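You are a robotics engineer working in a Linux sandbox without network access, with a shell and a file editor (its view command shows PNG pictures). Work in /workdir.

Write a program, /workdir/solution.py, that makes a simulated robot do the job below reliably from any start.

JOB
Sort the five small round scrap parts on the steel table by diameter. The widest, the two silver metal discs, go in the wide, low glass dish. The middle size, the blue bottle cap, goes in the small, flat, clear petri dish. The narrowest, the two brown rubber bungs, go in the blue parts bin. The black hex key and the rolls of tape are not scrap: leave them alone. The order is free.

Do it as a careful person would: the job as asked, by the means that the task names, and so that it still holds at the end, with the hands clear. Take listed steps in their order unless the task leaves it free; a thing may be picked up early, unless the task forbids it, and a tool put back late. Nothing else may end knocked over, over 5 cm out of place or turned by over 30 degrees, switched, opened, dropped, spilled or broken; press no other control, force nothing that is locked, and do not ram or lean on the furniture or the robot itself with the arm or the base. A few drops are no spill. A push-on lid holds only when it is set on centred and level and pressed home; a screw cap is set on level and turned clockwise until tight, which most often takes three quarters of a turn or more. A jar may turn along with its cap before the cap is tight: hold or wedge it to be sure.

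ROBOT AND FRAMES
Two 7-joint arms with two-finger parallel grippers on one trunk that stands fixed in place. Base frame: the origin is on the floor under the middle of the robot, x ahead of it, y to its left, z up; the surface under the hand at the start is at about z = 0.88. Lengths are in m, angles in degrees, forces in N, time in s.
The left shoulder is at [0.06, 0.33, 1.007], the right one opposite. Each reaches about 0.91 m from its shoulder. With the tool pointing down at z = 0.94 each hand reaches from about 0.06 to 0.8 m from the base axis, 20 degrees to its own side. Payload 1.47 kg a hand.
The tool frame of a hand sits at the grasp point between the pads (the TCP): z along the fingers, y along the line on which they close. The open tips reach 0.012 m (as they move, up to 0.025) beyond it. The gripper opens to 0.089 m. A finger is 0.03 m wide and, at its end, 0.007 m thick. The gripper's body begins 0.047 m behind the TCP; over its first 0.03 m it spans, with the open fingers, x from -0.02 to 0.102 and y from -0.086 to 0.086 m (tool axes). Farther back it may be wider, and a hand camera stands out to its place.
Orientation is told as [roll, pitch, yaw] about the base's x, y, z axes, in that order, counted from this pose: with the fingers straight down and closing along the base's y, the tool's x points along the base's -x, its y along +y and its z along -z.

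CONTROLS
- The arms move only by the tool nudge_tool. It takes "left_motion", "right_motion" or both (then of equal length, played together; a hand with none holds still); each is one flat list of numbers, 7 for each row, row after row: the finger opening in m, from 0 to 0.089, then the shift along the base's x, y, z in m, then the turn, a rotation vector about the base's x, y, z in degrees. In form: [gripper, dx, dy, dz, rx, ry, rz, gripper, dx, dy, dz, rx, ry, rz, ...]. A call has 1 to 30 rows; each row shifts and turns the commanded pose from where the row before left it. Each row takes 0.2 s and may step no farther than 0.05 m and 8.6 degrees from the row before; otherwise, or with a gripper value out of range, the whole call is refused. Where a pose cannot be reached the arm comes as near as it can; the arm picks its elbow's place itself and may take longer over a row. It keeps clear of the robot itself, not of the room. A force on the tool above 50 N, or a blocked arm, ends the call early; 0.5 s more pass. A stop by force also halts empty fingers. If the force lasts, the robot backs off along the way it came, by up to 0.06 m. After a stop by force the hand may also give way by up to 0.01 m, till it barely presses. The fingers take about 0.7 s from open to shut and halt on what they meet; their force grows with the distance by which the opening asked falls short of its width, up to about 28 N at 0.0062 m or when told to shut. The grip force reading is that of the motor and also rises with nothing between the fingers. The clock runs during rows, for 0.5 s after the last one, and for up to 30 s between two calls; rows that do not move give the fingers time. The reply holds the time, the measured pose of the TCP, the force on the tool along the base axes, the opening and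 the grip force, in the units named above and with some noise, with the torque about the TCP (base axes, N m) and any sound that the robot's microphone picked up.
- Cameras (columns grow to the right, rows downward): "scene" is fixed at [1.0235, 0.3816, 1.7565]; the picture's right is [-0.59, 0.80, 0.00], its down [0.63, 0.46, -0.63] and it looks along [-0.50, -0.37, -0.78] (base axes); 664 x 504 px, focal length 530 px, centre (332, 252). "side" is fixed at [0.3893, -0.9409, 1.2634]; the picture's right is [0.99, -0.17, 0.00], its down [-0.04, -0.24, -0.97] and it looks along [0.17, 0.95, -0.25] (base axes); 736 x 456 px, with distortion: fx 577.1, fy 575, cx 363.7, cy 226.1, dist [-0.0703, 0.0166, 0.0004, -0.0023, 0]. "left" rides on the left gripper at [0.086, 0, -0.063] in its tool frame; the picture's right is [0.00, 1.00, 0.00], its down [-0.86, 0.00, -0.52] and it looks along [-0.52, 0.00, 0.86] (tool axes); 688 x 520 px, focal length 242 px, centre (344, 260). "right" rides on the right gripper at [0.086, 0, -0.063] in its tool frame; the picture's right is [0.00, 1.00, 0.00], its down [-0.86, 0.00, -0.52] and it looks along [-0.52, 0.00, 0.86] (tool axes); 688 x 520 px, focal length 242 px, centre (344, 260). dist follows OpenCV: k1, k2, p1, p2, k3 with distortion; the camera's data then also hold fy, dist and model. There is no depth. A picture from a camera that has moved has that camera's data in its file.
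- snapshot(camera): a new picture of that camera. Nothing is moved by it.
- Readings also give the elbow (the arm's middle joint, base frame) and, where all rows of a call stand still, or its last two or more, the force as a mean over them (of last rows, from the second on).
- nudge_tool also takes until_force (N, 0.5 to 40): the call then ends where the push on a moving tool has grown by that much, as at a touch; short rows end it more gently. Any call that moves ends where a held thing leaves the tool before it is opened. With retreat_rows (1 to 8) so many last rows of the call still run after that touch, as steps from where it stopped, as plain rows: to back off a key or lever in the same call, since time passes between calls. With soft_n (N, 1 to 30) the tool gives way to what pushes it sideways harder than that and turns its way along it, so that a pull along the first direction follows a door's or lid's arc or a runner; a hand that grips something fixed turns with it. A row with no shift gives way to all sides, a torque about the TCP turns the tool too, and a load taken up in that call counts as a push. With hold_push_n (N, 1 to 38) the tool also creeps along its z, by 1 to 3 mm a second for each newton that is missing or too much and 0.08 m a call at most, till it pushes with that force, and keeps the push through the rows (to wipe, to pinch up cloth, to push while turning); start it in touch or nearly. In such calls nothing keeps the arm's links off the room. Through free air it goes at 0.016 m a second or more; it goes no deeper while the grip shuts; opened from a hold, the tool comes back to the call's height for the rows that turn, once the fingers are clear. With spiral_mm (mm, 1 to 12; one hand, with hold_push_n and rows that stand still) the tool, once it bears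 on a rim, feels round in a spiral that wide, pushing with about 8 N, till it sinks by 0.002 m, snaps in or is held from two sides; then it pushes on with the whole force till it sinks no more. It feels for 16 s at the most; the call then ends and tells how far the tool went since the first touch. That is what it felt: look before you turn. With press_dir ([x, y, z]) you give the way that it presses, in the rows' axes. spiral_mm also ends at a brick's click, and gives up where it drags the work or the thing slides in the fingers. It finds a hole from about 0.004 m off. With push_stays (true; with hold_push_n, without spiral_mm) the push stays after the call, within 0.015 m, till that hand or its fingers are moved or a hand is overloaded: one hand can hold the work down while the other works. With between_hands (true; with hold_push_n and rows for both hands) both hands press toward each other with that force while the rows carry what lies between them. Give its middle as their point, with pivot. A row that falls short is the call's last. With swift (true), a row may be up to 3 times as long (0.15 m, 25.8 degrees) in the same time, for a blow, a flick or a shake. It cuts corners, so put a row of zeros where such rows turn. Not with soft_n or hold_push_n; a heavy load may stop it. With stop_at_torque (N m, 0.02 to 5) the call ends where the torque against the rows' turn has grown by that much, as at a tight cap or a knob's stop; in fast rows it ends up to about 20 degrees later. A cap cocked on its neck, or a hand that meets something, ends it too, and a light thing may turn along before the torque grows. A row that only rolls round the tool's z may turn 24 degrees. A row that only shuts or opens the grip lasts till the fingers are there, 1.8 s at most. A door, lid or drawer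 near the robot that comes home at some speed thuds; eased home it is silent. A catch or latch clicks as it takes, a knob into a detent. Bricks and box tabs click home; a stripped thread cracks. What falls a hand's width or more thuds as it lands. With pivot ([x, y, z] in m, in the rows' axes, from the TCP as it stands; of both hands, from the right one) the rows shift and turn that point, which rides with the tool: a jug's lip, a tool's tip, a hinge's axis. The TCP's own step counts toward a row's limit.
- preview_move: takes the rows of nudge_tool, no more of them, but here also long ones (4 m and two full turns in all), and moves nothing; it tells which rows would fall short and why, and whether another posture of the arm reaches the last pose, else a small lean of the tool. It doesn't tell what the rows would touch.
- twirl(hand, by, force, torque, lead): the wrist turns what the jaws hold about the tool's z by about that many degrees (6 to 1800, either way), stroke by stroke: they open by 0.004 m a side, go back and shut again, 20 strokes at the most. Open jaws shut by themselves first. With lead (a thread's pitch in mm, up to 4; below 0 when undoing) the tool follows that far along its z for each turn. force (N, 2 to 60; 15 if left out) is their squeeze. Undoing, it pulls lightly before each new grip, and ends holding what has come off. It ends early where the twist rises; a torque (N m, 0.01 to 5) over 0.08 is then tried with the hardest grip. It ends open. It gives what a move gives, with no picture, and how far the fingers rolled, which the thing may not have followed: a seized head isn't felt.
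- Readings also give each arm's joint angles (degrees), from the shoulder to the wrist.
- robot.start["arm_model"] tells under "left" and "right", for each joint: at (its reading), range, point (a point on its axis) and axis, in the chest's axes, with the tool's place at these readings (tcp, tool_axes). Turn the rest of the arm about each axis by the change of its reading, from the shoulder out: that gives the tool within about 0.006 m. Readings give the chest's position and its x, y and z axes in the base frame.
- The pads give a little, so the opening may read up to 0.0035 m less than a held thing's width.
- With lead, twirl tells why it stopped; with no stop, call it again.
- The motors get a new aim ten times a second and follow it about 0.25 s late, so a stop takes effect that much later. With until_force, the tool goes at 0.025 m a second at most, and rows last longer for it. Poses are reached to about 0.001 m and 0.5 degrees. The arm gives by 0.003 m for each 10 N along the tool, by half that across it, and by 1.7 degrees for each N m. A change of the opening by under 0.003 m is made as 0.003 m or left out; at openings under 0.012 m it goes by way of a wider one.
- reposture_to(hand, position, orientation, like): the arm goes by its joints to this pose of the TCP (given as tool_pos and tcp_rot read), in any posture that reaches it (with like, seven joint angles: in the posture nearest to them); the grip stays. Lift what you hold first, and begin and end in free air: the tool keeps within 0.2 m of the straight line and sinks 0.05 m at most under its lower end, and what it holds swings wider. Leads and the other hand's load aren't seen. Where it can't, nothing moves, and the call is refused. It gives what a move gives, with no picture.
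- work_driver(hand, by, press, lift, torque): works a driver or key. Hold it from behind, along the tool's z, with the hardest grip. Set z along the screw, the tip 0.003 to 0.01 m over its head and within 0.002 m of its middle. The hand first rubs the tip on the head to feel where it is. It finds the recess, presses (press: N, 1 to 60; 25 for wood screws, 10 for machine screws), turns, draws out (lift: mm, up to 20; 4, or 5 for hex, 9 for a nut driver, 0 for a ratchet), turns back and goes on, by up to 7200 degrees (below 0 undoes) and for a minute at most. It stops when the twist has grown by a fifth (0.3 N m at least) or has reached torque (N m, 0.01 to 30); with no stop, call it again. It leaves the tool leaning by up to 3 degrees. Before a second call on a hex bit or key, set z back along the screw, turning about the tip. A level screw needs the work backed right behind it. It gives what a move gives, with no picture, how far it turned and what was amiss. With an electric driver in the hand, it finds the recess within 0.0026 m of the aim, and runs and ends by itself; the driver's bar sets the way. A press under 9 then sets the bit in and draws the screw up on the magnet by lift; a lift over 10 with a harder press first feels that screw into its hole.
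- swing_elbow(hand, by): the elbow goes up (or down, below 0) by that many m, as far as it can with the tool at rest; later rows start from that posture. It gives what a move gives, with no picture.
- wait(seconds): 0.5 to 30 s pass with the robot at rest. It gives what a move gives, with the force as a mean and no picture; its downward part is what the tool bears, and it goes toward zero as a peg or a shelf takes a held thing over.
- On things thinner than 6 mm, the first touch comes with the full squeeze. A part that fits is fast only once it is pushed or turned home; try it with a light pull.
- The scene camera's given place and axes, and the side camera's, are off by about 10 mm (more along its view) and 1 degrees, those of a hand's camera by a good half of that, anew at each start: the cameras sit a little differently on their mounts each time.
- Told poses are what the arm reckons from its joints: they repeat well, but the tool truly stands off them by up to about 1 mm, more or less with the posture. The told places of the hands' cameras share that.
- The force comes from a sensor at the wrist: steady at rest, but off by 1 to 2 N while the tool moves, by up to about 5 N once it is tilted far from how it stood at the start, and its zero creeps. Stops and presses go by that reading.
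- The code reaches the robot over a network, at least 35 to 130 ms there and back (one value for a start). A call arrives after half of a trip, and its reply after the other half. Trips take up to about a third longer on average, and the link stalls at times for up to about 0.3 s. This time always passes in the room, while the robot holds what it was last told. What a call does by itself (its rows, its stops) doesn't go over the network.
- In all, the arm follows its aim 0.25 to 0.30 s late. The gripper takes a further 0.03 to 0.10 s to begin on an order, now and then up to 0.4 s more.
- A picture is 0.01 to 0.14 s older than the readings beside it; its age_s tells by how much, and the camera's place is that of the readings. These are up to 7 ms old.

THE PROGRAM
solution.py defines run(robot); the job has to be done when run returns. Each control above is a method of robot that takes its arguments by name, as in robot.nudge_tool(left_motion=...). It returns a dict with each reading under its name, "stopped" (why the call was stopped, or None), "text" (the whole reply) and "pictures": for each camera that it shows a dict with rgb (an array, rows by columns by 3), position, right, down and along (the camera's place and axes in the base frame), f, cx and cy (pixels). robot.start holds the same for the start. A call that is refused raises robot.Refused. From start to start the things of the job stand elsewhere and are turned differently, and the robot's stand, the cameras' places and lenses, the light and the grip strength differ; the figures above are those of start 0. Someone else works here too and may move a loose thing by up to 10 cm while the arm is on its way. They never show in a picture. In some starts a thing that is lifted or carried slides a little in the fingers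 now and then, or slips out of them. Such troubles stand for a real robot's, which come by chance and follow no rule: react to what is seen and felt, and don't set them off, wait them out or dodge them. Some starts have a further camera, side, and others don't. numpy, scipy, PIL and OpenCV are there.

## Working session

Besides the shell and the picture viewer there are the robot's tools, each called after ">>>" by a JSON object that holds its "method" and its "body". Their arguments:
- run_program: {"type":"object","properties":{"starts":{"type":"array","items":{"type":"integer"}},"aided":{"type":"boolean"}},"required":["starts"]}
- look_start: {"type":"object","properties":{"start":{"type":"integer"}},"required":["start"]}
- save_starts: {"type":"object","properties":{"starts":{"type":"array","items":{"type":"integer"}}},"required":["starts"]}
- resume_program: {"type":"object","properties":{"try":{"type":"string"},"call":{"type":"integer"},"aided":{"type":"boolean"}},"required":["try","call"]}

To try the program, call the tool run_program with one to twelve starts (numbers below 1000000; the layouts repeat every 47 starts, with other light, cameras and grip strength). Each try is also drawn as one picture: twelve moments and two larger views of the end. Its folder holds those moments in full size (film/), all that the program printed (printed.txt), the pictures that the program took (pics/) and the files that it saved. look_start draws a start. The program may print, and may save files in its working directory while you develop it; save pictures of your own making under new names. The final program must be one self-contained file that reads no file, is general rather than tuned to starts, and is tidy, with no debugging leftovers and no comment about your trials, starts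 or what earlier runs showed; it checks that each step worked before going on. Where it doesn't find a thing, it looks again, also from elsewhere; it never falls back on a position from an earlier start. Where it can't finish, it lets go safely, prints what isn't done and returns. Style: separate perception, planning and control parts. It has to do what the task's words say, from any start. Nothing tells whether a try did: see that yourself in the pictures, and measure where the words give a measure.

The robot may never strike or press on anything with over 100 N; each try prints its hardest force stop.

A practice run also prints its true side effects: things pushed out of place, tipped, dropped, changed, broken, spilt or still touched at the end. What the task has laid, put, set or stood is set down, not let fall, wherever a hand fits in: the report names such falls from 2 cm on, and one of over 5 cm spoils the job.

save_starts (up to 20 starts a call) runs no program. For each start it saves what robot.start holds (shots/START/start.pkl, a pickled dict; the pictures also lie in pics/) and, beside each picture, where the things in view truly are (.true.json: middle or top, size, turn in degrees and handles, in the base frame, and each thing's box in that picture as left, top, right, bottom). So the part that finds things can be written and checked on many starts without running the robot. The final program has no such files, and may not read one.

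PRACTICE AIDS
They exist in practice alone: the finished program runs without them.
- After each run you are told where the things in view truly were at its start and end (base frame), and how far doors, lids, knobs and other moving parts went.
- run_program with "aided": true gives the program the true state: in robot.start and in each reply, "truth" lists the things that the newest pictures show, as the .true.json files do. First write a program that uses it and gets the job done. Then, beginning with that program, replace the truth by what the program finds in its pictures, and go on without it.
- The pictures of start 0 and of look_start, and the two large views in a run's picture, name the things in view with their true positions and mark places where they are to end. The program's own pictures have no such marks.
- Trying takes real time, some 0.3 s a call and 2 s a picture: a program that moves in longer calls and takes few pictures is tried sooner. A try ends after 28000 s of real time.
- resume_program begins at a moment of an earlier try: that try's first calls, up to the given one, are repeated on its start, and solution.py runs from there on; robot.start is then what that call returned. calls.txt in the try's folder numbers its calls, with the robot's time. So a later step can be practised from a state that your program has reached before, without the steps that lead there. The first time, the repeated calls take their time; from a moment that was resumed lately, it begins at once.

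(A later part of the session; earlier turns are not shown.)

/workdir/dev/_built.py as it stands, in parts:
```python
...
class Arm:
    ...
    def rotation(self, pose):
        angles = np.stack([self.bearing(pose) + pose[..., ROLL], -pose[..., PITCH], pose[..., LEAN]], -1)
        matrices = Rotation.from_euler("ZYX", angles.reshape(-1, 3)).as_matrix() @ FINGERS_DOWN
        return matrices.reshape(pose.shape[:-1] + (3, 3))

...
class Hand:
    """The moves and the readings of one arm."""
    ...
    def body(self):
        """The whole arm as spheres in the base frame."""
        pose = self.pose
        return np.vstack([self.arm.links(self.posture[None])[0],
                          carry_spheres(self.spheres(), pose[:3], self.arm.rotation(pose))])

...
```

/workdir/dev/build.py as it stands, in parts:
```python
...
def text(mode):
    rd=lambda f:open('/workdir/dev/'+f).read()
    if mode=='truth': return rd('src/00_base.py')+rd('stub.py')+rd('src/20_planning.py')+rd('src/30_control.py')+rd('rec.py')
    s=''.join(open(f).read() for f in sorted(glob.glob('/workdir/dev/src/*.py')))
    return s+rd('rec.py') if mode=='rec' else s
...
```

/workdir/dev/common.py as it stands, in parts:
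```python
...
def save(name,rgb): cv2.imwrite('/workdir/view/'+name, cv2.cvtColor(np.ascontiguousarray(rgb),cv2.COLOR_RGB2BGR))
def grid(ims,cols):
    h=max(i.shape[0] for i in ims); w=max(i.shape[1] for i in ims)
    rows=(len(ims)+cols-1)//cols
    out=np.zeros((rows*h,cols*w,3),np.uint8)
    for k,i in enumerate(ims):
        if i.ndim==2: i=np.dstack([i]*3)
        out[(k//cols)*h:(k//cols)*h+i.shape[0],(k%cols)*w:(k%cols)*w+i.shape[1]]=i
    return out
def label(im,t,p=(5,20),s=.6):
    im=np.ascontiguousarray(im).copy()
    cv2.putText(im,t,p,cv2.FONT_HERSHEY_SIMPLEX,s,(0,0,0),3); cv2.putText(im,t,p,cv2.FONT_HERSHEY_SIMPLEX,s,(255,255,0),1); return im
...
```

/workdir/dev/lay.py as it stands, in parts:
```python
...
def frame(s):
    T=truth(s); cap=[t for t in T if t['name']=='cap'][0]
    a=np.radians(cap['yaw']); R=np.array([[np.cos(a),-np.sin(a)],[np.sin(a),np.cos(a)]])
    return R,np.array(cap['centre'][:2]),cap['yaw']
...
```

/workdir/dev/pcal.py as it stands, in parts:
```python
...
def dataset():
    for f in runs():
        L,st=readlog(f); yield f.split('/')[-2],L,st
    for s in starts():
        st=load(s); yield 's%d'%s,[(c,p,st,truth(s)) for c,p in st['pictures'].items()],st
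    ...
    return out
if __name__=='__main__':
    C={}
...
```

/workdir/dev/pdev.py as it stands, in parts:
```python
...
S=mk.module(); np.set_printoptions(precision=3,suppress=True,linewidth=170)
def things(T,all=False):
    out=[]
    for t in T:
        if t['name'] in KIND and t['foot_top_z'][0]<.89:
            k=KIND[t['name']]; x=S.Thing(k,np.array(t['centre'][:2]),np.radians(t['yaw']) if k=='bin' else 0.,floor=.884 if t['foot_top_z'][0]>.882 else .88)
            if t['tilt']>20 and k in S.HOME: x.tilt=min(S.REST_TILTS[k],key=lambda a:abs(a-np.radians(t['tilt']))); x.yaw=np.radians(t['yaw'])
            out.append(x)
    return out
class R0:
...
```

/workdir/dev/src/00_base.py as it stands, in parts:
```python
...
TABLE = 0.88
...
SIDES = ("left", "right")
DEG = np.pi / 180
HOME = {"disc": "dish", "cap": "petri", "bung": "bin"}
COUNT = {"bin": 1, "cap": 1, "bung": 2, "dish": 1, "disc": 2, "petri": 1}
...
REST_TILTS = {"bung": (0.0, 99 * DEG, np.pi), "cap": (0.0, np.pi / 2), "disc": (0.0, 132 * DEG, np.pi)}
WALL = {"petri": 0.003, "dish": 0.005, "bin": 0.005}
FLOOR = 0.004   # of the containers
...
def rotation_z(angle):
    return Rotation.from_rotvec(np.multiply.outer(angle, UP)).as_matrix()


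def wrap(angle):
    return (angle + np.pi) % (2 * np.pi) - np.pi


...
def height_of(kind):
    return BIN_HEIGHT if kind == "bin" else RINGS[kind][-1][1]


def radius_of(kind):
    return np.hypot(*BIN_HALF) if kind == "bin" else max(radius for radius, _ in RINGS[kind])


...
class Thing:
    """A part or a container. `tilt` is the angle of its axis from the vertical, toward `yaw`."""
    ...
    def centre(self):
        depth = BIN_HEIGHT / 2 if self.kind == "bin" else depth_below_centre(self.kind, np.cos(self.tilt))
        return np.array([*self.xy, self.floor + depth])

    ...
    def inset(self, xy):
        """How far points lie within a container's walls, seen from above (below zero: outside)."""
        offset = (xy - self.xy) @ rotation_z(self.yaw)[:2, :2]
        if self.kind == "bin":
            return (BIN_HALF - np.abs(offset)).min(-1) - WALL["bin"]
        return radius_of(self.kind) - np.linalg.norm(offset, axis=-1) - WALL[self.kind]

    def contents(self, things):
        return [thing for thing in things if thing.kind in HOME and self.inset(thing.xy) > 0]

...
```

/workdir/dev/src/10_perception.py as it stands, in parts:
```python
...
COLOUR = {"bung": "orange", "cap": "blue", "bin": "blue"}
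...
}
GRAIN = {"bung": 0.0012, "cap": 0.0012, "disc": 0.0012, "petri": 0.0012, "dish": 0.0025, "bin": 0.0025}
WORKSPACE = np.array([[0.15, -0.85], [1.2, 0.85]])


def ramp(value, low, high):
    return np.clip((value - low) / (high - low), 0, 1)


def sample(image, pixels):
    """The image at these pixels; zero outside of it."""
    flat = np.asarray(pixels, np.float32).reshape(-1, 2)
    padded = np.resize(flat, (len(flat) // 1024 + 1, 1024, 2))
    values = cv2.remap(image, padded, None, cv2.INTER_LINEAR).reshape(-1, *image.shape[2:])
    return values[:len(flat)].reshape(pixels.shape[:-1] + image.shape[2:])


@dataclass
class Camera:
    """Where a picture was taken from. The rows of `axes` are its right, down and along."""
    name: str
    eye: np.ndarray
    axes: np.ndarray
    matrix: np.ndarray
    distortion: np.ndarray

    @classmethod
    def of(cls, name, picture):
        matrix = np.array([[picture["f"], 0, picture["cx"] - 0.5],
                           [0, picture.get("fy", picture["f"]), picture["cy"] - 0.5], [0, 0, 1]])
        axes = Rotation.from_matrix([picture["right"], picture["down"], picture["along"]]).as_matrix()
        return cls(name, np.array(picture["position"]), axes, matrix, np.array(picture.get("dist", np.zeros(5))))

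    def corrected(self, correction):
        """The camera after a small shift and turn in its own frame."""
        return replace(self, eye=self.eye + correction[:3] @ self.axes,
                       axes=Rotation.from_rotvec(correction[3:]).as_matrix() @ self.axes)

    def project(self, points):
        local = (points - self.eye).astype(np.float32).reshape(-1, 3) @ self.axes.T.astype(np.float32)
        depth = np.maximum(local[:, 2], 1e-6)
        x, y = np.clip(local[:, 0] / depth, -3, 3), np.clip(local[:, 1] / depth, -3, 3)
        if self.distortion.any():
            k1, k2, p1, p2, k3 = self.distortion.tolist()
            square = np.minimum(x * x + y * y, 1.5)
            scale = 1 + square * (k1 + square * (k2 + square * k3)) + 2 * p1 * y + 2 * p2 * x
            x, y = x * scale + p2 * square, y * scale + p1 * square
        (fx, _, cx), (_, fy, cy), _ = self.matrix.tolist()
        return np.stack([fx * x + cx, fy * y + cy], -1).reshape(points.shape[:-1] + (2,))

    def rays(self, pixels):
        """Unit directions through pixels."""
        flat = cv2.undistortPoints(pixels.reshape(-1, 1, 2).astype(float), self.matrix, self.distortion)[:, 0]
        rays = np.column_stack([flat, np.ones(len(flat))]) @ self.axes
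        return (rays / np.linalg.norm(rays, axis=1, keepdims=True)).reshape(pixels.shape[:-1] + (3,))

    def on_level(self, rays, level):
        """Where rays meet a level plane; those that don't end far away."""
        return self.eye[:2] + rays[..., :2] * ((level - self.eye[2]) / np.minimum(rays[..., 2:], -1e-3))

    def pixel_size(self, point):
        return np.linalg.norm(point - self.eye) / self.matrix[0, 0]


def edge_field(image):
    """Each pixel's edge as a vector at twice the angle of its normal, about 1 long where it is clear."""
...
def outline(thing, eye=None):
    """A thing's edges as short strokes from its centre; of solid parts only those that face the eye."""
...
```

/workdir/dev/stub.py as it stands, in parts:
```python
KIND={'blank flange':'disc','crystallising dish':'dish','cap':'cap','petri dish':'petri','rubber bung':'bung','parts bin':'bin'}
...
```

View /workdir/view/a.png

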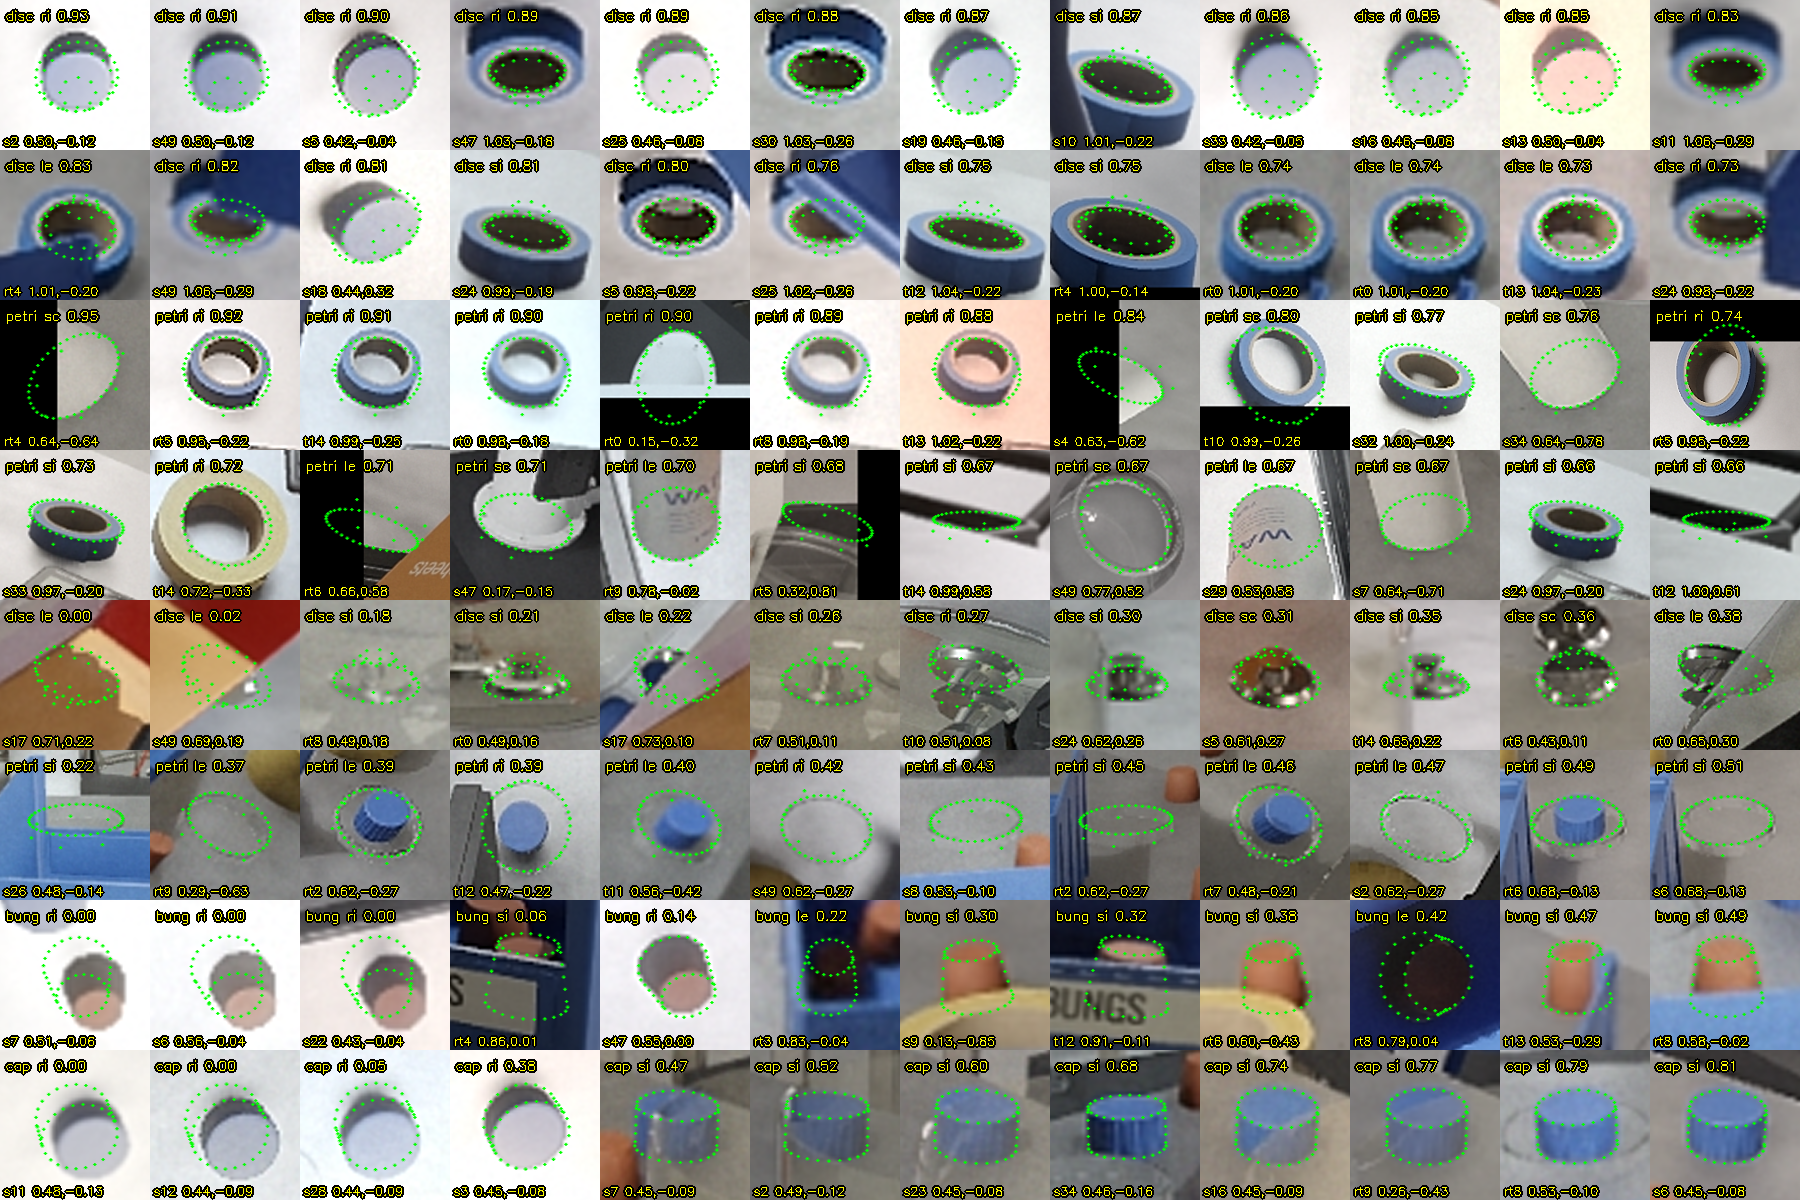

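```bash
cd /workdir/dev; python - <<'E'
s=open('src/10_perception.py').read()
s=s[:s.index('@dataclass\nclass Sighting')]
s=s.replace('''GRAIN = {"bung": 0.0012, "cap": 0.0012, "disc": 0.0012, "petri": 0.0012, "dish": 0.0025, "bin": 0.0025}
WORKSPACE = np.array([[0.15, -0.85], [1.2, 0.85]])
''','''SHAPE_ERROR = {"bung": 0.0005, "cap": 0.0005, "disc": 0.0007, "petri": 0.0008, "dish": 0.0015, "bin": 0.0015}
PASS = {"bung": 0.50, "cap": 0.52, "disc": 0.48, "petri": 0.40, "dish": 0.38, "bin": 0.54}   # a match that says nothing
WORKSPACE = np.array([[0.0, -1.0], [1.2, 1.0]])
# How far a camera may be off its told place and aim, along and about its own axes.
HAND_CAMERA_ERROR = np.array([0.004, 0.004, 0.007, 0.35 * DEG, 0.35 * DEG, 0.35 * DEG])
''')
s=s.replace('''    distortion: np.ndarray

    @classmethod''','''    distortion: np.ndarray
    correction: np.ndarray = field(default_factory=lambda: np.zeros(6))

    @classmethod''')
s=s.replace('''        """The camera after a small shift and turn in its own frame."""
        return replace(self, eye=self.eye + correction[:3] @ self.axes,
                       axes=Rotation.from_rotvec(correction[3:]).as_matrix() @ self.axes)
''','''        """The camera with this small shift and turn, in its own frame, from its told place."""
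        change = correction - self.correction
        return replace(self, eye=self.eye + change[:3] @ self.axes, correction=correction,
                       axes=Rotation.from_rotvec(change[3:]).as_matrix() @ self.axes)
''')
s+='''@dataclass
class Sighting:
    """A thing as it fits one picture: how well it matches, and the share of it that shows."""
    camera: Camera
    thing: Thing
    match: float = 0.0
    share: float = 1.0

    @property
    def closeness(self):
        return ramp(self.camera.pixel_size(self.thing.centre), 0.002, 0.001) * (self.camera.name in SIDES)

    @property
    def weight(self):
        """How much the sighting tells: most when the thing is seen whole, from above and from near by."""
        ray = self.camera.eye - self.thing.centre
        steepness = ramp(ray[2] / np.linalg.norm(ray), 0.1, 0.6)
        return ramp(self.share, 0.25, 0.65 if self.thing.kind in WALL else 0.85) * steepness * (1 + 1.5 * self.closeness)

    @property
    def evidence(self):
        """What speaks for the thing's being there (below zero: against)."""
        return self.weight * max(self.match - PASS[self.thing.kind] + 0.05 * self.closeness, -0.3)

    @property
    def error(self):
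        return (0.4 * self.camera.pixel_size(self.thing.centre) + SHAPE_ERROR[self.thing.kind]) / max(self.share, 0.1)

    def equations(self):
        """A, B and c, such that A @ correction + B @ xy - c is the sighting's miss in standard deviations."""
        local = self.camera.axes @ (self.thing.centre - self.camera.eye)
        across = np.linalg.svd(local[None])[2][1:] / self.error
        by_camera, by_place = np.hstack([-across, np.cross(local, across)]), across @ self.camera.axes[:, :2]
        return by_camera, by_place, by_camera @ self.camera.correction + by_place @ self.thing.xy


def white_of(rgb):
    """The camera's colour cast, given that most of the room is grey."""
    pixels = rgb.reshape(-1, 3)[::7].astype(np.float32)
    pixels = pixels[(pixels.mean(1) > 0.5 * pixels.mean()) & (pixels.max(1) < 245)]
    return np.median(pixels / pixels.mean(1, keepdims=True), axis=0)


class View:
    """One picture, made ready for finding things in it."""

    def __init__(self, camera, rgb, white, body):
        self.camera = camera
        self.open = self.beside(body, rgb.shape[:2])
        image = rgb.astype(np.float32) / white
        self.edges = [edge_field(image) * self.open[..., None], edge_field(cv2.pyrDown(image))]
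        red, green, blue = channels = cv2.split(cv2.GaussianBlur(image, (0, 0), 0.8))
        self.brightness = np.max(channels, 0) + 25
        self.colours = {"blue": ramp((blue - np.maximum(red, green)) / self.brightness, 0.06, 0.15),
                        "orange": ramp((red - np.maximum(blue, green)) / self.brightness, 0.10, 0.20)}
        self.colourful = ramp(np.ptp(channels, axis=0) / self.brightness, 0.18, 0.28)
        self.glare = ramp(cv2.GaussianBlur(rgb.max(2), (0, 0), 0.8).astype(np.float32), 235, 250)

    def pixel_grid(self, step, shape=None):
        rows, columns = (np.arange((step - 1) / 2, size, step) for size in shape or self.open.shape)
        return np.stack(np.meshgrid(columns, rows), -1)

    def beside(self, body, shape):
        """The mask of the pixels that the robot's own body leaves open."""
        offsets = body[:, :3] - self.camera.eye
        distances = np.linalg.norm(offsets, axis=1)
        sines = (body[:, 3] + 0.002) / distances + 0.015
        ahead = (sines < 0.7) & (offsets @ self.camera.axes[2] > 0)
        cosines = self.camera.rays(self.pixel_grid(4, shape)) @ (offsets / distances[:, None])[ahead].T
        free = (cosines < np.sqrt(1 - sines[ahead] ** 2)).all(-1)
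        return cv2.resize(free.astype(np.float32), shape[::-1])

    def sees(self, points, blockers):
        """Which points are in the picture and hidden neither by the robot nor by the blockers."""
        seen = sample(self.open, self.camera.project(points)) > 0.9
        rays = self.camera.eye - points
        distances = np.linalg.norm(rays, axis=1, keepdims=True)
        lengths = np.arange(0.012, np.clip(distances.min() - 0.03, 0.02, 0.45), 0.0025)
        way = (points[:, None] + (rays / distances)[:, None] * lengths[:, None]).reshape(-1, 3)
        for blocker in blockers if seen.any() else ():
            seen &= (blocker.distance(way) > -0.0012).reshape(len(points), -1).all(1)
        return seen

    def edge_match(self, strokes, coarse=False):
        """How well the picture's edges run along each set of strokes."""
        ends = self.camera.project(strokes)
        edges = sample(self.edges[int(coarse)], (ends[..., 0, :] + ends[..., 1, :]) / (4 if coarse else 2))
        dx, dy = np.moveaxis(ends[..., 1, :] - ends[..., 0, :], -1, 0)
        return np.mean((edges[..., 0] * (dy * dy - dx * dx) - 2 * edges[..., 1] * dx * dy) / (dx * dx + dy * dy + 1e-6), -1)

    def colour_match(self, kind, centres, points):
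        """How well the colours suit a thing whose outline has these points round each of the centres."""
        def ring(scale):
            return self.camera.project(centres[:, None] + scale * points)

        def share(image, pixels):
            seen = sample(self.open, pixels)
            return np.sum(sample(image, pixels) * seen, -1) / (np.sum(seen, -1) + 0.03 * len(points))

        if kind in COLOUR:
            colour, around = self.colours[COLOUR[kind]], ring(2.0)
            washed_out = 0.75 * ramp(share(self.glare, around), 0.3, 0.7) * (kind in HOME)
            return np.maximum(ramp(share(colour, ring(0.6)), 0.25, 0.6), washed_out) * ramp(share(colour, around), 0.8, 0.45)
        inner, outer = ring(0.85), ring(1.2)
        match = ramp(np.maximum(share(self.colourful, inner) * (kind != "disc"), share(self.colourful, outer)), 0.7, 0.4)
        if kind == "petri":
            step = np.abs(np.log((sample(self.brightness, inner) + 1) / (sample(self.brightness, outer) + 1)))
            match *= ramp(np.quantile(step, 0.4, axis=-1), 0.16, 0.07)
        return match

    def fit(self, thing, reach, blockers):
        """The thing where it matches best within reach."""
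        thing, step = replace(thing), self.camera.pixel_size(thing.centre)
        coarse = bool(step < SHAPE_ERROR[thing.kind])
        step *= 1 + coarse
        turning = thing.kind == "bin" or 0 < thing.tilt < np.pi
        for step, reach in ((max(step, reach / 22), reach), (step / 2, 2 * step), (step / 6, step / 2)):
            strokes = outline(thing, self.camera.eye)
            seen = self.sees(thing.centre + strokes.mean(1), blockers + [thing] * (thing.kind == "bin"))
            if seen.mean() < 0.2:
                return Sighting(self.camera, thing, 0.0, 0.0)
            steps = step * np.arange(-round(reach / step), round(reach / step) + 1)
            centres = thing.centre + np.stack(np.meshgrid(steps, steps, 0), -1).reshape(-1, 3)
            turns = steps[np.abs(steps) < 0.011] / radius_of(thing.kind) if turning else np.zeros(1)
            matches = np.array([self.edge_match(centres[:, None, None] + strokes[seen] @ turn.T, coarse)
                                for turn in rotation_z(turns)])
            matches *= 0.05 + 0.95 * self.colour_match(thing.kind, centres, strokes[seen].mean(1))
            turn, shift = np.unravel_index(matches.argmax(), matches.shape)
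            thing.xy, thing.yaw = centres[shift, :2], thing.yaw + turns[turn]
        return Sighting(self.camera, thing, float(matches.max()), seen.mean())

    def scan(self, kind, poses, count):
        """The things of a kind, each in one of the (yaw, tilt) poses, that the picture suggests most."""
        pixels = self.pixel_grid({"bin": 6, "dish": 3}.get(kind, 2))
        level = TABLE + height_of(kind) / 2
        xy = self.camera.on_level(self.camera.rays(pixels), level)
        possible = np.all((xy > WORKSPACE[0]) & (xy < WORKSPACE[1]), -1)
        if kind in COLOUR:
            possible &= sample(self.colours[COLOUR[kind]], pixels) > 0.3
        xy = xy[possible]
        scores = np.zeros((len(poses), len(xy)))
        for score, pose in zip(scores, poses):
            thing = Thing(kind, np.zeros(2), *pose)
            centres = np.insert(xy, 2, thing.centre[2], 1).astype(np.float32)
            strokes = outline(thing)[::3 if kind == "bin" else 2].astype(np.float32)
            if kind == "bin":
                points = self.camera.project(centres[:, None] + strokes.mean(1))
                score += np.mean((sample(self.colours["blue"], points) - 0.4) * sample(self.open, points), -1)
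            else:
                edges = self.edge_match(centres[:, None, None] + strokes) - 0.04 * bool(thing.tilt)
                best = np.argsort(-edges)[:2500]
                score[best] = edges[best] * self.colour_match(kind, centres[best], strokes.mean(1))
        found, best = [], scores.max(0)
        while len(found) < count and best.max(initial=0) > 0.1:
            index = best.argmax()
            found.append(Thing(kind, xy[index], *poses[scores[:, index].argmax()]))
            best[np.linalg.norm(xy - xy[index], axis=1) < min(radius_of(kind) + 0.01, 0.05)] = 0
        return found


class Calibration:
    """The cameras' errors of place and aim, found by making all sightings of each resting thing agree."""

    def __init__(self, names):
        self.slots = {name: slice(6 * i, 6 * i + 6) for i, name in enumerate(names)}
        self.errors = np.concatenate([HAND_CAMERA_ERROR * (1 if name in SIDES else 2) for name in names])
        self.corrections, self.covariance = np.zeros(len(self.errors)), np.diag(self.errors ** 2)
        self.tracks = []   # each holds the sightings of one thing at one place

    def corrected(self, camera):
        return camera.corrected(self.corrections[self.slots[camera.name]])

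    def doubt(self, camera, thing):
        """How far off on the table this camera may still see the thing."""
        by_camera, by_place, _ = Sighting(camera, thing).equations()
        shift, slot = np.linalg.pinv(by_place) @ by_camera, self.slots[camera.name]
        return np.sqrt(np.trace(shift @ self.covariance[slot, slot] @ shift.T))

    def adjust(self):
        tracks, size = [track for track in self.tracks if len(track) > 1], len(self.errors)
        sightings = [(index, sighting) for index, track in enumerate(tracks) for sighting in track]
        rows, targets = np.zeros((len(sightings), 2, size + 2 * len(tracks))), np.zeros((len(sightings), 2))
        for row, target, (index, sighting) in zip(rows, targets, sightings):
            place = slice(size + 2 * index, size + 2 * index + 2)
            row[:, self.slots[sighting.camera.name]], row[:, place], target[:] = sighting.equations()
        prior = np.diag(np.concatenate([self.errors ** -2, np.full(2 * len(tracks), 1e-6)]))
        weights = np.ones(len(sightings))
        for scale in (8, 4, 3, 2, 1.5, 1.5, 1.5):
            weighted = (rows * weights[:, None, None]).reshape(-1, len(prior)).T
            covariance = np.linalg.inv(prior + weighted @ rows.reshape(-1, len(prior)))
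            solution = covariance @ weighted @ targets.ravel()
            weights = 1 / (1 + np.sum((rows @ solution - targets) ** 2, axis=1) / scale ** 2)
        self.corrections, self.covariance = solution[:size], covariance[:size, :size]

    def locate(self, sightings, earlier, error):
        """The place that suits the sightings best, and an earlier estimate with that error."""
        rows, targets = [], []
        for sighting in sightings:
            by_camera, by_place, target = sighting.equations()
            rows.append(by_place)
            targets.append(target - by_camera @ self.corrections[self.slots[sighting.camera.name]])
        rows, targets = np.array([*rows, np.eye(2) / error]), np.array([*targets, earlier / error])
        weights = np.ones((len(rows), 1))
        for _ in range(4):
            xy = np.linalg.lstsq((rows * weights[..., None]).reshape(-1, 2), (targets * weights).ravel(), rcond=None)[0]
            weights = (1 + np.sum((rows @ xy - targets) ** 2, axis=1, keepdims=True) / 9) ** -0.5
        return xy


class Clutter:
    def update(self, views, things):
        pass

    def distance(self, points):
        return np.ones(len(points))


@dataclass
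class Claim:
    """The idea that a thing is at some place, with what each picture says to it."""
    thing: Thing
    sightings: list
    prior: float

    @property
    def evidence(self):
        return sum(sighting.evidence for sighting in self.sightings)

    @property
    def belief(self):
        return self.prior + self.evidence

    @property
    def doubtful(self):
        weight = sum(sighting.weight for sighting in self.sightings)
        return weight > 0.3 and self.evidence < 0.15 * weight

    @property
    def support(self):
        return [sighting for sighting in self.sightings if sighting.evidence > 0.04 * sighting.weight > 0.01]

    def clashes(self, other):
        """Whether both would stand in the same place, or rest on the same spot of a picture."""
        if (self.thing.kind in HOME) != (other.thing.kind in HOME):
            return False
        pairs = [(a.thing, b.thing) for a in self.support for b in other.support if a.camera is b.camera]
        limit = 0.6 * (radius_of(self.thing.kind) + radius_of(other.thing.kind))
        return any(np.linalg.norm(a.xy - b.xy) < limit for a, b in pairs + [(self.thing, other.thing)])


def poses_of(kind):
    """The (yaw, tilt) poses in which a thing may rest, as far as they look different."""
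    if kind == "bin":
        return [(yaw, 0.0) for yaw in np.arange(0, np.pi, 8 * DEG)]
    return [(yaw, tilt) for tilt in REST_TILTS.get(kind, (0.0,))
            for yaw in (np.arange(0, np.pi if kind == "cap" else 2 * np.pi, 30 * DEG) if 0 < tilt < np.pi else (0.0,))]


class World:
    """What is known of the things on the table."""

    def __init__(self, pictures):
        self.whites = {name: white_of(picture["rgb"]) for name, picture in pictures.items()}
        self.calibration = Calibration(list(pictures))
        self.clutter = Clutter()
        self.tracks = {}      # each known thing, with its sightings since it last moved
        self.held = []        # the kinds of the parts in the hands
        self.dismissed = []   # things that a close look didn't bear out
        self.visited = []     # places where things have been

    @property
    def things(self):
        return list(self.tracks)

    def of_kind(self, kind):
        return [thing for thing in self.tracks if thing.kind == kind]

    def missing(self, kinds):
        return [kind for kind in kinds if len(self.of_kind(kind)) + self.held.count(kind) < COUNT[kind]]

    def at_home(self, part):
        return any(container.inset(part.xy) > 0 for container in self.of_kind(HOME[part.kind]))

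    def expect(self, thing):
        """Takes a thing to be at its place, to be borne out by the next pictures."""
        self.tracks[thing] = []
        self.calibration.tracks.append(self.tracks[thing])

    def expect_moved(self, box, shift, turn):
        for part in box.contents(self.things):
            part.xy, part.yaw = box.xy + shift + rotation_z(turn)[:2, :2] @ (part.xy - box.xy), part.yaw + turn
            self.expect(part)
        box.xy, box.yaw = box.xy + shift, box.yaw + turn
        self.expect(box)

    def forget(self, thing):
        self.tracks.pop(thing, None)

    def observe(self, pictures, body, held):
        """Brings everything up to date with new pictures, and returns the things that they confirm."""
        self.held = held
        views = [View(self.calibration.corrected(Camera.of(name, picture)), picture["rgb"], self.whites[name], body)
                 for name, picture in pictures.items()]
        for _ in range(1 if self.tracks else 2):
            confirmed = self.adopt(self.choose(self.claims(views), len(views) > 1))
            for view in views:
                view.camera = self.calibration.corrected(view.camera)
        if len(views) > 1:
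            self.clutter.update(views, self.things)
        return confirmed

    def sight(self, view, thing, reach):
        blockers = [self.clutter] + (self.of_kind("bin") if thing.kind != "bin" else [])
        return view.fit(thing, reach, blockers)

    def claim(self, views, thing, prior):
        reaches = [min(0.008 + 2 * self.calibration.doubt(view.camera, thing), 0.06) for view in views]
        return Claim(thing, [self.sight(view, thing, reach) for view, reach in zip(views, reaches)], prior)

    def claims(self, views):
        """Checks the known things, and searches the pictures for those that are missing or in doubt."""
        claims = [self.claim(views, thing, 0.3) for thing in self.things]
        for kind in COUNT:
            doubted = [claim.thing for claim in claims if claim.thing.kind == kind and claim.doubtful]
            anywhere = len(views) > 1 or self.missing([kind])
            poses = poses_of(kind)[:1 if kind == "disc" and not (self.tracks and (doubted or self.missing([kind]))) else None]
            for view in views if anywhere or doubted else ():
                for thing in view.scan(kind, poses, COUNT[kind] + 2):
                    if anywhere or any(np.linalg.norm(thing.xy - other.xy) < 0.17 for other in doubted):
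                        claims += self.new_claims(views, view, thing, claims)
        return claims

    def new_claims(self, views, view, thing, claims):
        """Claims for a thing that one view suggests, unless it fits badly or is claimed already."""
        if thing.kind in HOME and any(box.kind in WALL and box.inset(thing.xy) > 0 for box in self.things):
            thing.floor += FLOOR
        new = []
        for turn in (0.0, np.pi) if thing.kind == "bin" else (0.0,):
            sighting = self.sight(view, replace(thing, yaw=thing.yaw + turn), 0.035 if thing.kind == "bin" else 0.008)
            known = [other for claim in claims for other in claim.sightings if other.camera is view.camera]
            if sighting.evidence > 0 and not any(sighting.thing.resembles(other.thing) for other in known):
                refuted = sum(other.kind == thing.kind and np.linalg.norm(other.xy - thing.xy) < 0.02 for other in self.dismissed)
                new.append(self.claim(views, sighting.thing, -0.15 - 0.15 * bool(thing.tilt) - 0.4 * refuted))
        return new

    def choose(self, claims, overview):
        """The most credible claims that can hold together. One picture alone drops no thing without a substitute."""
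        chosen = []
        for claim in sorted(claims, key=lambda claim: -claim.belief):
            kind = claim.thing.kind
            room = COUNT[kind] - self.held.count(kind) - sum(other.thing.kind == kind for other in chosen)
            credible = claim.belief > 0 or (claim.thing in self.tracks and not overview)
            if credible and room > 0 and not any(claim.clashes(other) for other in chosen):
                chosen.append(claim)
        return chosen

    def adopt(self, claims):
        """Makes the claims the known things, and returns those that are confirmed."""
        gone = [thing for thing in self.things if all(claim.thing is not thing for claim in claims)]
        for thing in gone:
            self.forget(thing)
        for claim in claims:
            if claim.thing not in self.tracks:
                former = min((thing for thing in gone if thing.kind == claim.thing.kind),
                             key=lambda thing: np.linalg.norm(thing.xy - claim.thing.xy), default=None)
                if former:
                    gone.remove(former)
                    vars(former).update(vars(claim.thing))
                    claim.thing = former
                self.expect(claim.thing)
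        confirmed = [claim for claim in claims if claim.evidence > 0.08 and claim.support]
        errors = [0.002 if self.tracks[claim.thing] else 0.02 for claim in confirmed]
        for claim in confirmed:
            self.tracks[claim.thing] += claim.support
        self.calibration.adjust()
        for claim, error in zip(confirmed, errors):
            thing = claim.thing
            thing.xy = self.calibration.locate(claim.support, thing.xy, error)
            thing.yaw += np.average([0.0] + [wrap(sighting.thing.yaw - thing.yaw) for sighting in claim.support],
                                    weights=[error ** -2] + [sighting.error ** -2 for sighting in claim.support])
        return [claim.thing for claim in confirmed]
'''
open('src/10_perception.py','w').write(s)
b=open('src/00_base.py').read()
b=b.replace('''    def contents(self, things):''','''    def resembles(self, other):
        return (self.kind == other.kind and self.tilt == other.tilt and np.linalg.norm(self.xy - other.xy) < 0.006
                and abs(wrap(self.yaw - other.yaw)) < 10 * DEG)

    def contents(self, things):''')
open('src/00_base.py','w').write(b)
E
cat > p4.py <<'E'
# replay: world estimates against the truth
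from pcal import *
def compare(w,T):
    TH=things(T); errs=[]; bad=[]
    for t in TH:
        c=[x for x in w.of_kind(t.kind) if np.linalg.norm(x.xy-t.xy)<.025]
        if not c: bad.append('MISS %s%s'%(t.kind,t.xy)); continue
        errs.append(np.linalg.norm(c[0].xy-t.xy)*1e3)
        if t.kind=='bin' and abs(S.wrap(c[0].yaw-t.yaw))>.05: bad.append('YAW %.0f'%np.degrees(S.wrap(c[0].yaw-t.yaw)))
        if c[0].tilt!=t.tilt: bad.append('TILT %s %.0f'%(t.kind,np.degrees(c[0].tilt)))
    for x in w.things:
        if not any(t.kind==x.kind and np.linalg.norm(x.xy-t.xy)<.025 for t in TH): bad.append('FALSE %s%s'%(x.kind,x.xy))
    return errs,bad
def groups(L):
    i=0
    while i<len(L):
        n=len({e[0] for e in L[:4]}) if L[i][0]=='scene' else 1
        yield i,L[i:i+n]; i+=n
def replay(n,L,st,verbose=False,upto=999,hook=None):
    w=None; known={}; close=[]; msgs=[]; first=[]; t0=time.time(); prev=None
    for i,G in groups(L):
        if i>upto: break
        P={e[0]:e[1] for e in G}; r=G[-1][2]; T=list({(t['name'],tuple(np.round(t['centre'],3))):t for e in G for t in e[3]}.values())
        w=w or S.World(P); held=[KIND[t['name']] for t in T if t['name'] in KIND and t['foot_top_z'][0]>.89]
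        if held and prev is not None and not w.held:
            c=[x for x in w.of_kind(held[0]) if not w.at_home(x)]
            if c: w.forget(min(c,key=lambda x:np.linalg.norm(x.xy-prev)))
        if w.held and not held:
            for t in things(T):
                if t.kind==w.held[0] and t.floor>.88 and not any(np.linalg.norm(x.xy-t.xy)<.015 for x in w.of_kind(t.kind)): w.expect(S.Thing(t.kind,t.xy+.002,floor=t.floor))
        for t in things(T):
            if t.kind=='bin' and w.of_kind('bin') and len(G)>1 and i>7 and np.linalg.norm(t.xy-w.of_kind('bin')[0].xy)>.02: b=w.of_kind('bin')[0]; w.expect_moved(b,t.xy-b.xy+.002,S.wrap(t.yaw-b.yaw)+.02)
        conf=w.observe(P,body(st,r,T),held)
        if len(G)>1:
            e,bad=compare(w,T); first.append('%.0f'%max(e,default=0)); msgs+=['%d:%s'%(i,b) for b in bad]
        else:
            c=G[0][0]; h=S.Hand(R0(st),dict(r),c); p=h.pose; aim=p[:3]+h.arm.rotation(p)[:,2]*(p[2]-.89)/max(-h.arm.rotation(p)[2,2],.5)*.6; prev=aim[:2]
            TH=things(T); tg=[t for t in TH if t.kind==S.HOME[held[0]]] if held else [t for t in TH if t.kind in S.HOME]
            for t in sorted(tg,key=lambda t:np.linalg.norm(t.xy-aim[:2]))[:1]:
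                x=[x for x in conf if x.kind==t.kind and np.linalg.norm(x.xy-t.xy)<.025]
                if x: close.append(np.linalg.norm(x[0].xy-t.xy)*1e3)
                else: msgs.append('%d:UNCONF %s'%(i,t.kind))
            msgs+=['%d:%s'%(i,b) for b in compare(w,T)[1] if b.startswith(('YAW','TILT'))]
        if hook: hook(n,i,w,G)
    print(n,'t%.0f'%(time.time()-t0),'overview',*first,'| close',*['%.0f'%c for c in close],'|',*msgs,flush=True)
    return w
if __name__=='__main__':
    for j,(n,L,st) in enumerate(dataset()):
        if j%2==int(sys.argv[1]) and (n[0]=='s')==(sys.argv[2]=='s'): replay(n,L,st)
E
cat > par.sh <<'E'
export OMP_NUM_THREADS=1 OPENBLAS_NUM_THREADS=1 OPENCV_FOR_THREADS_NUM=1
f=$1; shift
(python $f 0 "$@" > /tmp/o0 2>&1 & sleep 2; python $f 1 "$@" > /tmp/o1 2>&1; wait); cat /tmp/o0 /tmp/o1
E
time sh par.sh p4.py s
```

```text
s1 t19 overview 10 | close |
s3 t20 overview 8 | close |
s5 t21 overview 7 | close |
s7 t19 overview 3 | close |
s9 t18 overview 5 | close |
s11 t29 overview 11 | close | 0:MISS disc[0.686 0.191] 0:FALSE disc[ 1.02  -0.282]
s13 t19 overview 6 | close |
s15 t25 overview 10 | close | 0:TILT bung 99
s17 t33 overview 8 | close | 0:MISS disc[0.721 0.227] 0:FALSE disc[ 1.055 -0.251]
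s19 t28 overview 8 | close | 0:MISS disc[0.651 0.156] 0:FALSE disc[ 0.986 -0.346]
s21 t23 overview 8 | close |
s23 t20 overview 4 | close |
s25 t30 overview 5 | close |
s27 t19 overview 3 | close |
s29 t29 overview 4 | close |
s31 t23 overview 4 | close | 0:TILT bung 99
s33 t21 overview 6 | close |
s47 t22 overview 5 | close |
s49 t30 overview 12 | close | 0:MISS disc[0.686 0.191] 0:MISS petri[ 0.621 -0.27 ] 0:FALSE petri[0.794 0.508] 0:FALSE disc[ 0.057 -0.13 ]
s51 t24 overview 2 | close |
s0 t20 overview 3 | close |
s2 t22 overview 3 | close |
s4 t18 overview 2 | close |
s6 t21 overview 10 | close |
s8 t20 overview 4 | close |
s10 t21 overview 3 | close |
s12 t22 overview 7 | close |
s14 t21 overview 8 | close |
s16 t24 overview 5 | close |
s18 t20 overview 8 | close |
s20 t24 overview 5 | close |
s22 t21 overview 8 | close |
s24 t20 overview 4 | close |
s26 t21 overview 8 | close |
s28 t21 overview 5 | close | 0:MISS disc[0.881 0.025] 0:FALSE disc[ 0.991 -0.228]
s30 t20 overview 7 | close |
s32 t21 overview 4 | close | 0:MISS disc[0.65  0.227] 0:FALSE disc[ 1.006 -0.255]
s34 t29 overview 5 | close | 0:MISS disc[0.895 0.065] 0:FALSE disc[ 0.986 -0.327]
s48 t21 overview 6 | close |
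s50 t23 overview 4 | close |
real	7m56.209s
user	14m13.113s
sys	0m31.812s
```

```bash
cd /workdir/dev; python - <<'E'
s=open('src/10_perception.py').read()
a=s.index('class Clutter:'); b=s.index('@dataclass\nclass Claim')
s=s[:a]+'''class Clutter:
    """Everything on the table that is not part of the job, as heights over a grid.

    A cell of space counts as filled where it looks colourful from nearly all sides. A cell of the
    table counts as covered by something flat where it looks dark from nearly all sides.
    """
    CELL, LEVELS, HEADROOM = 0.008, 62, 0.12

    def __init__(self):
        self.origin = np.array([*WORKSPACE[0], TABLE])
        self.cells = np.stack(np.meshgrid(*(np.arange(low, high, self.CELL) for low, high in WORKSPACE.T),
                                          indexing="ij"), -1).astype(np.float32)
        self.votes = {}   # for each standpoint of a camera
        self.heights = np.zeros(self.cells.shape[:2])
        self.distances = np.ones((2, 2, 2), np.float32)

    def vote(self, view, things):
        """For each cell of space and of the table: 1 if it looks filled, -1 if it looks free, else 0."""
        known = np.zeros(view.open.shape, np.uint8)
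        for thing in things:
            if thing.kind in COLOUR or thing.kind in HOME:
                pixels = view.camera.project(thing.centre + outline(thing).mean(1))
                cv2.fillConvexPoly(known, cv2.convexHull(np.round(pixels).astype(np.int32)), 1)
        usable = (view.open > 0.9) & (cv2.dilate(known, np.ones((7, 7))) == 0)
        size = 2 * int(0.012 / view.camera.pixel_size(np.array([*things[0].xy, TABLE]))) + 3
        closed = cv2.morphologyEx(view.brightness, cv2.MORPH_CLOSE, np.ones((size, size)))
        dark = cv2.dilate((view.brightness < 0.78 * closed).astype(np.float32), np.ones((size // 3 | 1,) * 2))
        filled = cv2.dilate(view.colourful, np.ones((3, 3)))
        space = np.zeros(self.cells.shape[:2] + (self.LEVELS // 2,), np.int8)
        for level in range(space.shape[2]):
            pixels = view.camera.project(np.insert(self.cells, 2, TABLE + (1.5 * level + 1) * self.CELL, -1))
            space[..., level] = np.round(sample(usable * (2 * (filled > 0.5) - 1).astype(np.float32), pixels))
        pixels = view.camera.project(np.insert(self.cells, 2, TABLE + 0.004, -1))
        flat = np.round(sample((usable & (filled < 0.5)) * (2 * dark - 1), pixels))
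        return np.dstack([space, flat]).astype(np.int8)

    def update(self, views, things):
        for view in views:
            self.votes[view.camera.name, *np.round(view.camera.eye / 0.1)] = self.vote(view, things)
        votes = np.array(list(self.votes.values()))
        ayes, noes = np.sum(votes > 0, 0), np.sum(votes < 0, 0)
        filled = (ayes >= 3 + 2 * noes) | ((ayes >= 2) & (noes == 0) & (len(votes) < 5))
        solid, flat = ndimage.binary_opening(filled[..., :-1], np.ones((2, 2, 1))), (ayes >= 2 + noes)[..., -1]
        heights = (solid * (1.5 * np.arange(solid.shape[2]) + 2)).max(2) * self.CELL
        heights += self.HEADROOM * (heights > 0.15)
        broad = ndimage.binary_opening(ndimage.binary_closing(flat, np.ones((3, 3))), np.ones((5, 5)))
        self.heights = np.max([heights, 0.024 * broad, 0.006 * flat], 0)
        for thing in things:
            self.heights[thing.footprint_distance(self.cells) < 0.008] = 0
        free = self.heights[..., None] <= np.arange(self.LEVELS) * self.CELL
        self.distances = (ndimage.distance_transform_edt(free) - 0.5).astype(np.float32) * self.CELL

    def distance(self, points):
        return ndimage.map_coordinates(self.distances, ((points - self.origin) / self.CELL).T, order=1, mode="nearest")


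'''+s[b:]
s=s.replace('''        self.colourful = ramp(np.ptp(channels, axis=0) / self.brightness, 0.18, 0.28)
''','''        self.colourful = ramp(np.ptp(channels, axis=0) / self.brightness, 0.18, 0.28)
        self.tinted = np.maximum(self.colourful, self.colours["blue"])
''').replace('share(self.colourful, inner)','share(self.tinted, inner)').replace('share(self.colourful, outer)','share(self.tinted, outer)')
s=s.replace('''                view.camera = self.calibration.corrected(view.camera)
        if len(views) > 1:
            self.clutter.update(views, self.things)
''','''                view.camera = self.calibration.corrected(view.camera)
        if len(views) > 1 and self.tracks:
            self.clutter.update(views, self.things)
''')
s=s.replace("self.votes[view.camera.name, *np.round(view.camera.eye / 0.1)]","self.votes[(view.camera.name, *np.round(view.camera.eye / 0.1))]")
open('src/10_perception.py','w').write(s)
b=open('src/00_base.py').read()
b=b.replace('''    def resembles(self''','''    def footprint_distance(self, xy):
        """How far points lie outside the thing, seen from above."""
        if self.kind in WALL:
            return -self.inset(xy) - WALL[self.kind]
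        return np.linalg.norm(xy - self.xy, axis=-1) - radius_of(self.kind)

    def resembles(self''')
open('src/00_base.py','w').write(b)
E
cat > p5.py <<'E'
from p4 import *
def hmap(w,n):
    h=w.clutter.heights; im=cv2.applyColorMap(np.where(h>0,40+215*np.sqrt(np.clip(h/.4,0,1)),0).astype(np.uint8),cv2.COLORMAP_TURBO)[...,::-1].copy(); im[h==0]=235
    im=cv2.resize(im,None,fx=2,fy=2,interpolation=0); px=lambda xy:((np.asarray(xy)-S.WORKSPACE[0])/.004+1)[...,::-1].astype(np.int32)
    for t in w.things:
        for p in px((t.centre+S.outline(t).mean(1))[:,:2]): cv2.circle(im,tuple(p.tolist()),1,(0,0,0),-1)
    for y in(.33,-.33): cv2.circle(im,tuple(px((.06,y)).tolist()),8,(255,0,255),-1)
    return label(im,n)
if __name__=='__main__':
    ims=[]
    for j,(n,L,st) in enumerate(dataset()):
        if n[0]=='s': break
        if j%2==int(sys.argv[1]): ims.append(hmap(replay(n,L,st,upto=4),n))
    save('c%s.png'%sys.argv[1],grid(ims,4))
E
time sh par.sh p5.py; python -c "
from common import *
save('a.png',np.vstack([cv2.imread('/workdir/view/c%d.png'%i)[...,::-1] for i in (0,1)]))"
```

```text
006_start0 t32 overview 3 2 | close |
007_start14 t34 overview 8 3 | close |
008_start10 t34 overview 3 2 | close |
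008_start12 t34 overview 7 5 | close |
008_start2 t34 overview 3 3 | close |
008_start4 t33 overview 2 2 | close |
008_start7 t32 overview 3 2 | close |
008_start9 t29 overview 5 4 | close |
006_start6 t33 overview 10 3 | close |
008_start1 t32 overview 10 6 | close |
008_start11 t42 overview 11 7 | close | 0:MISS disc[0.686 0.191] 0:FALSE disc[ 1.02  -0.282] 4:MISS disc[0.686 0.191] 4:FALSE disc[ 1.021 -0.281]
008_start13 t33 overview 6 4 | close |
008_start3 t31 overview 8 3 | close |
008_start5 t36 overview 7 5 | close |
008_start8 t33 overview 4 3 | close |
real	4m26.394s
user	8m0.625s
sys	0m15.832s
```

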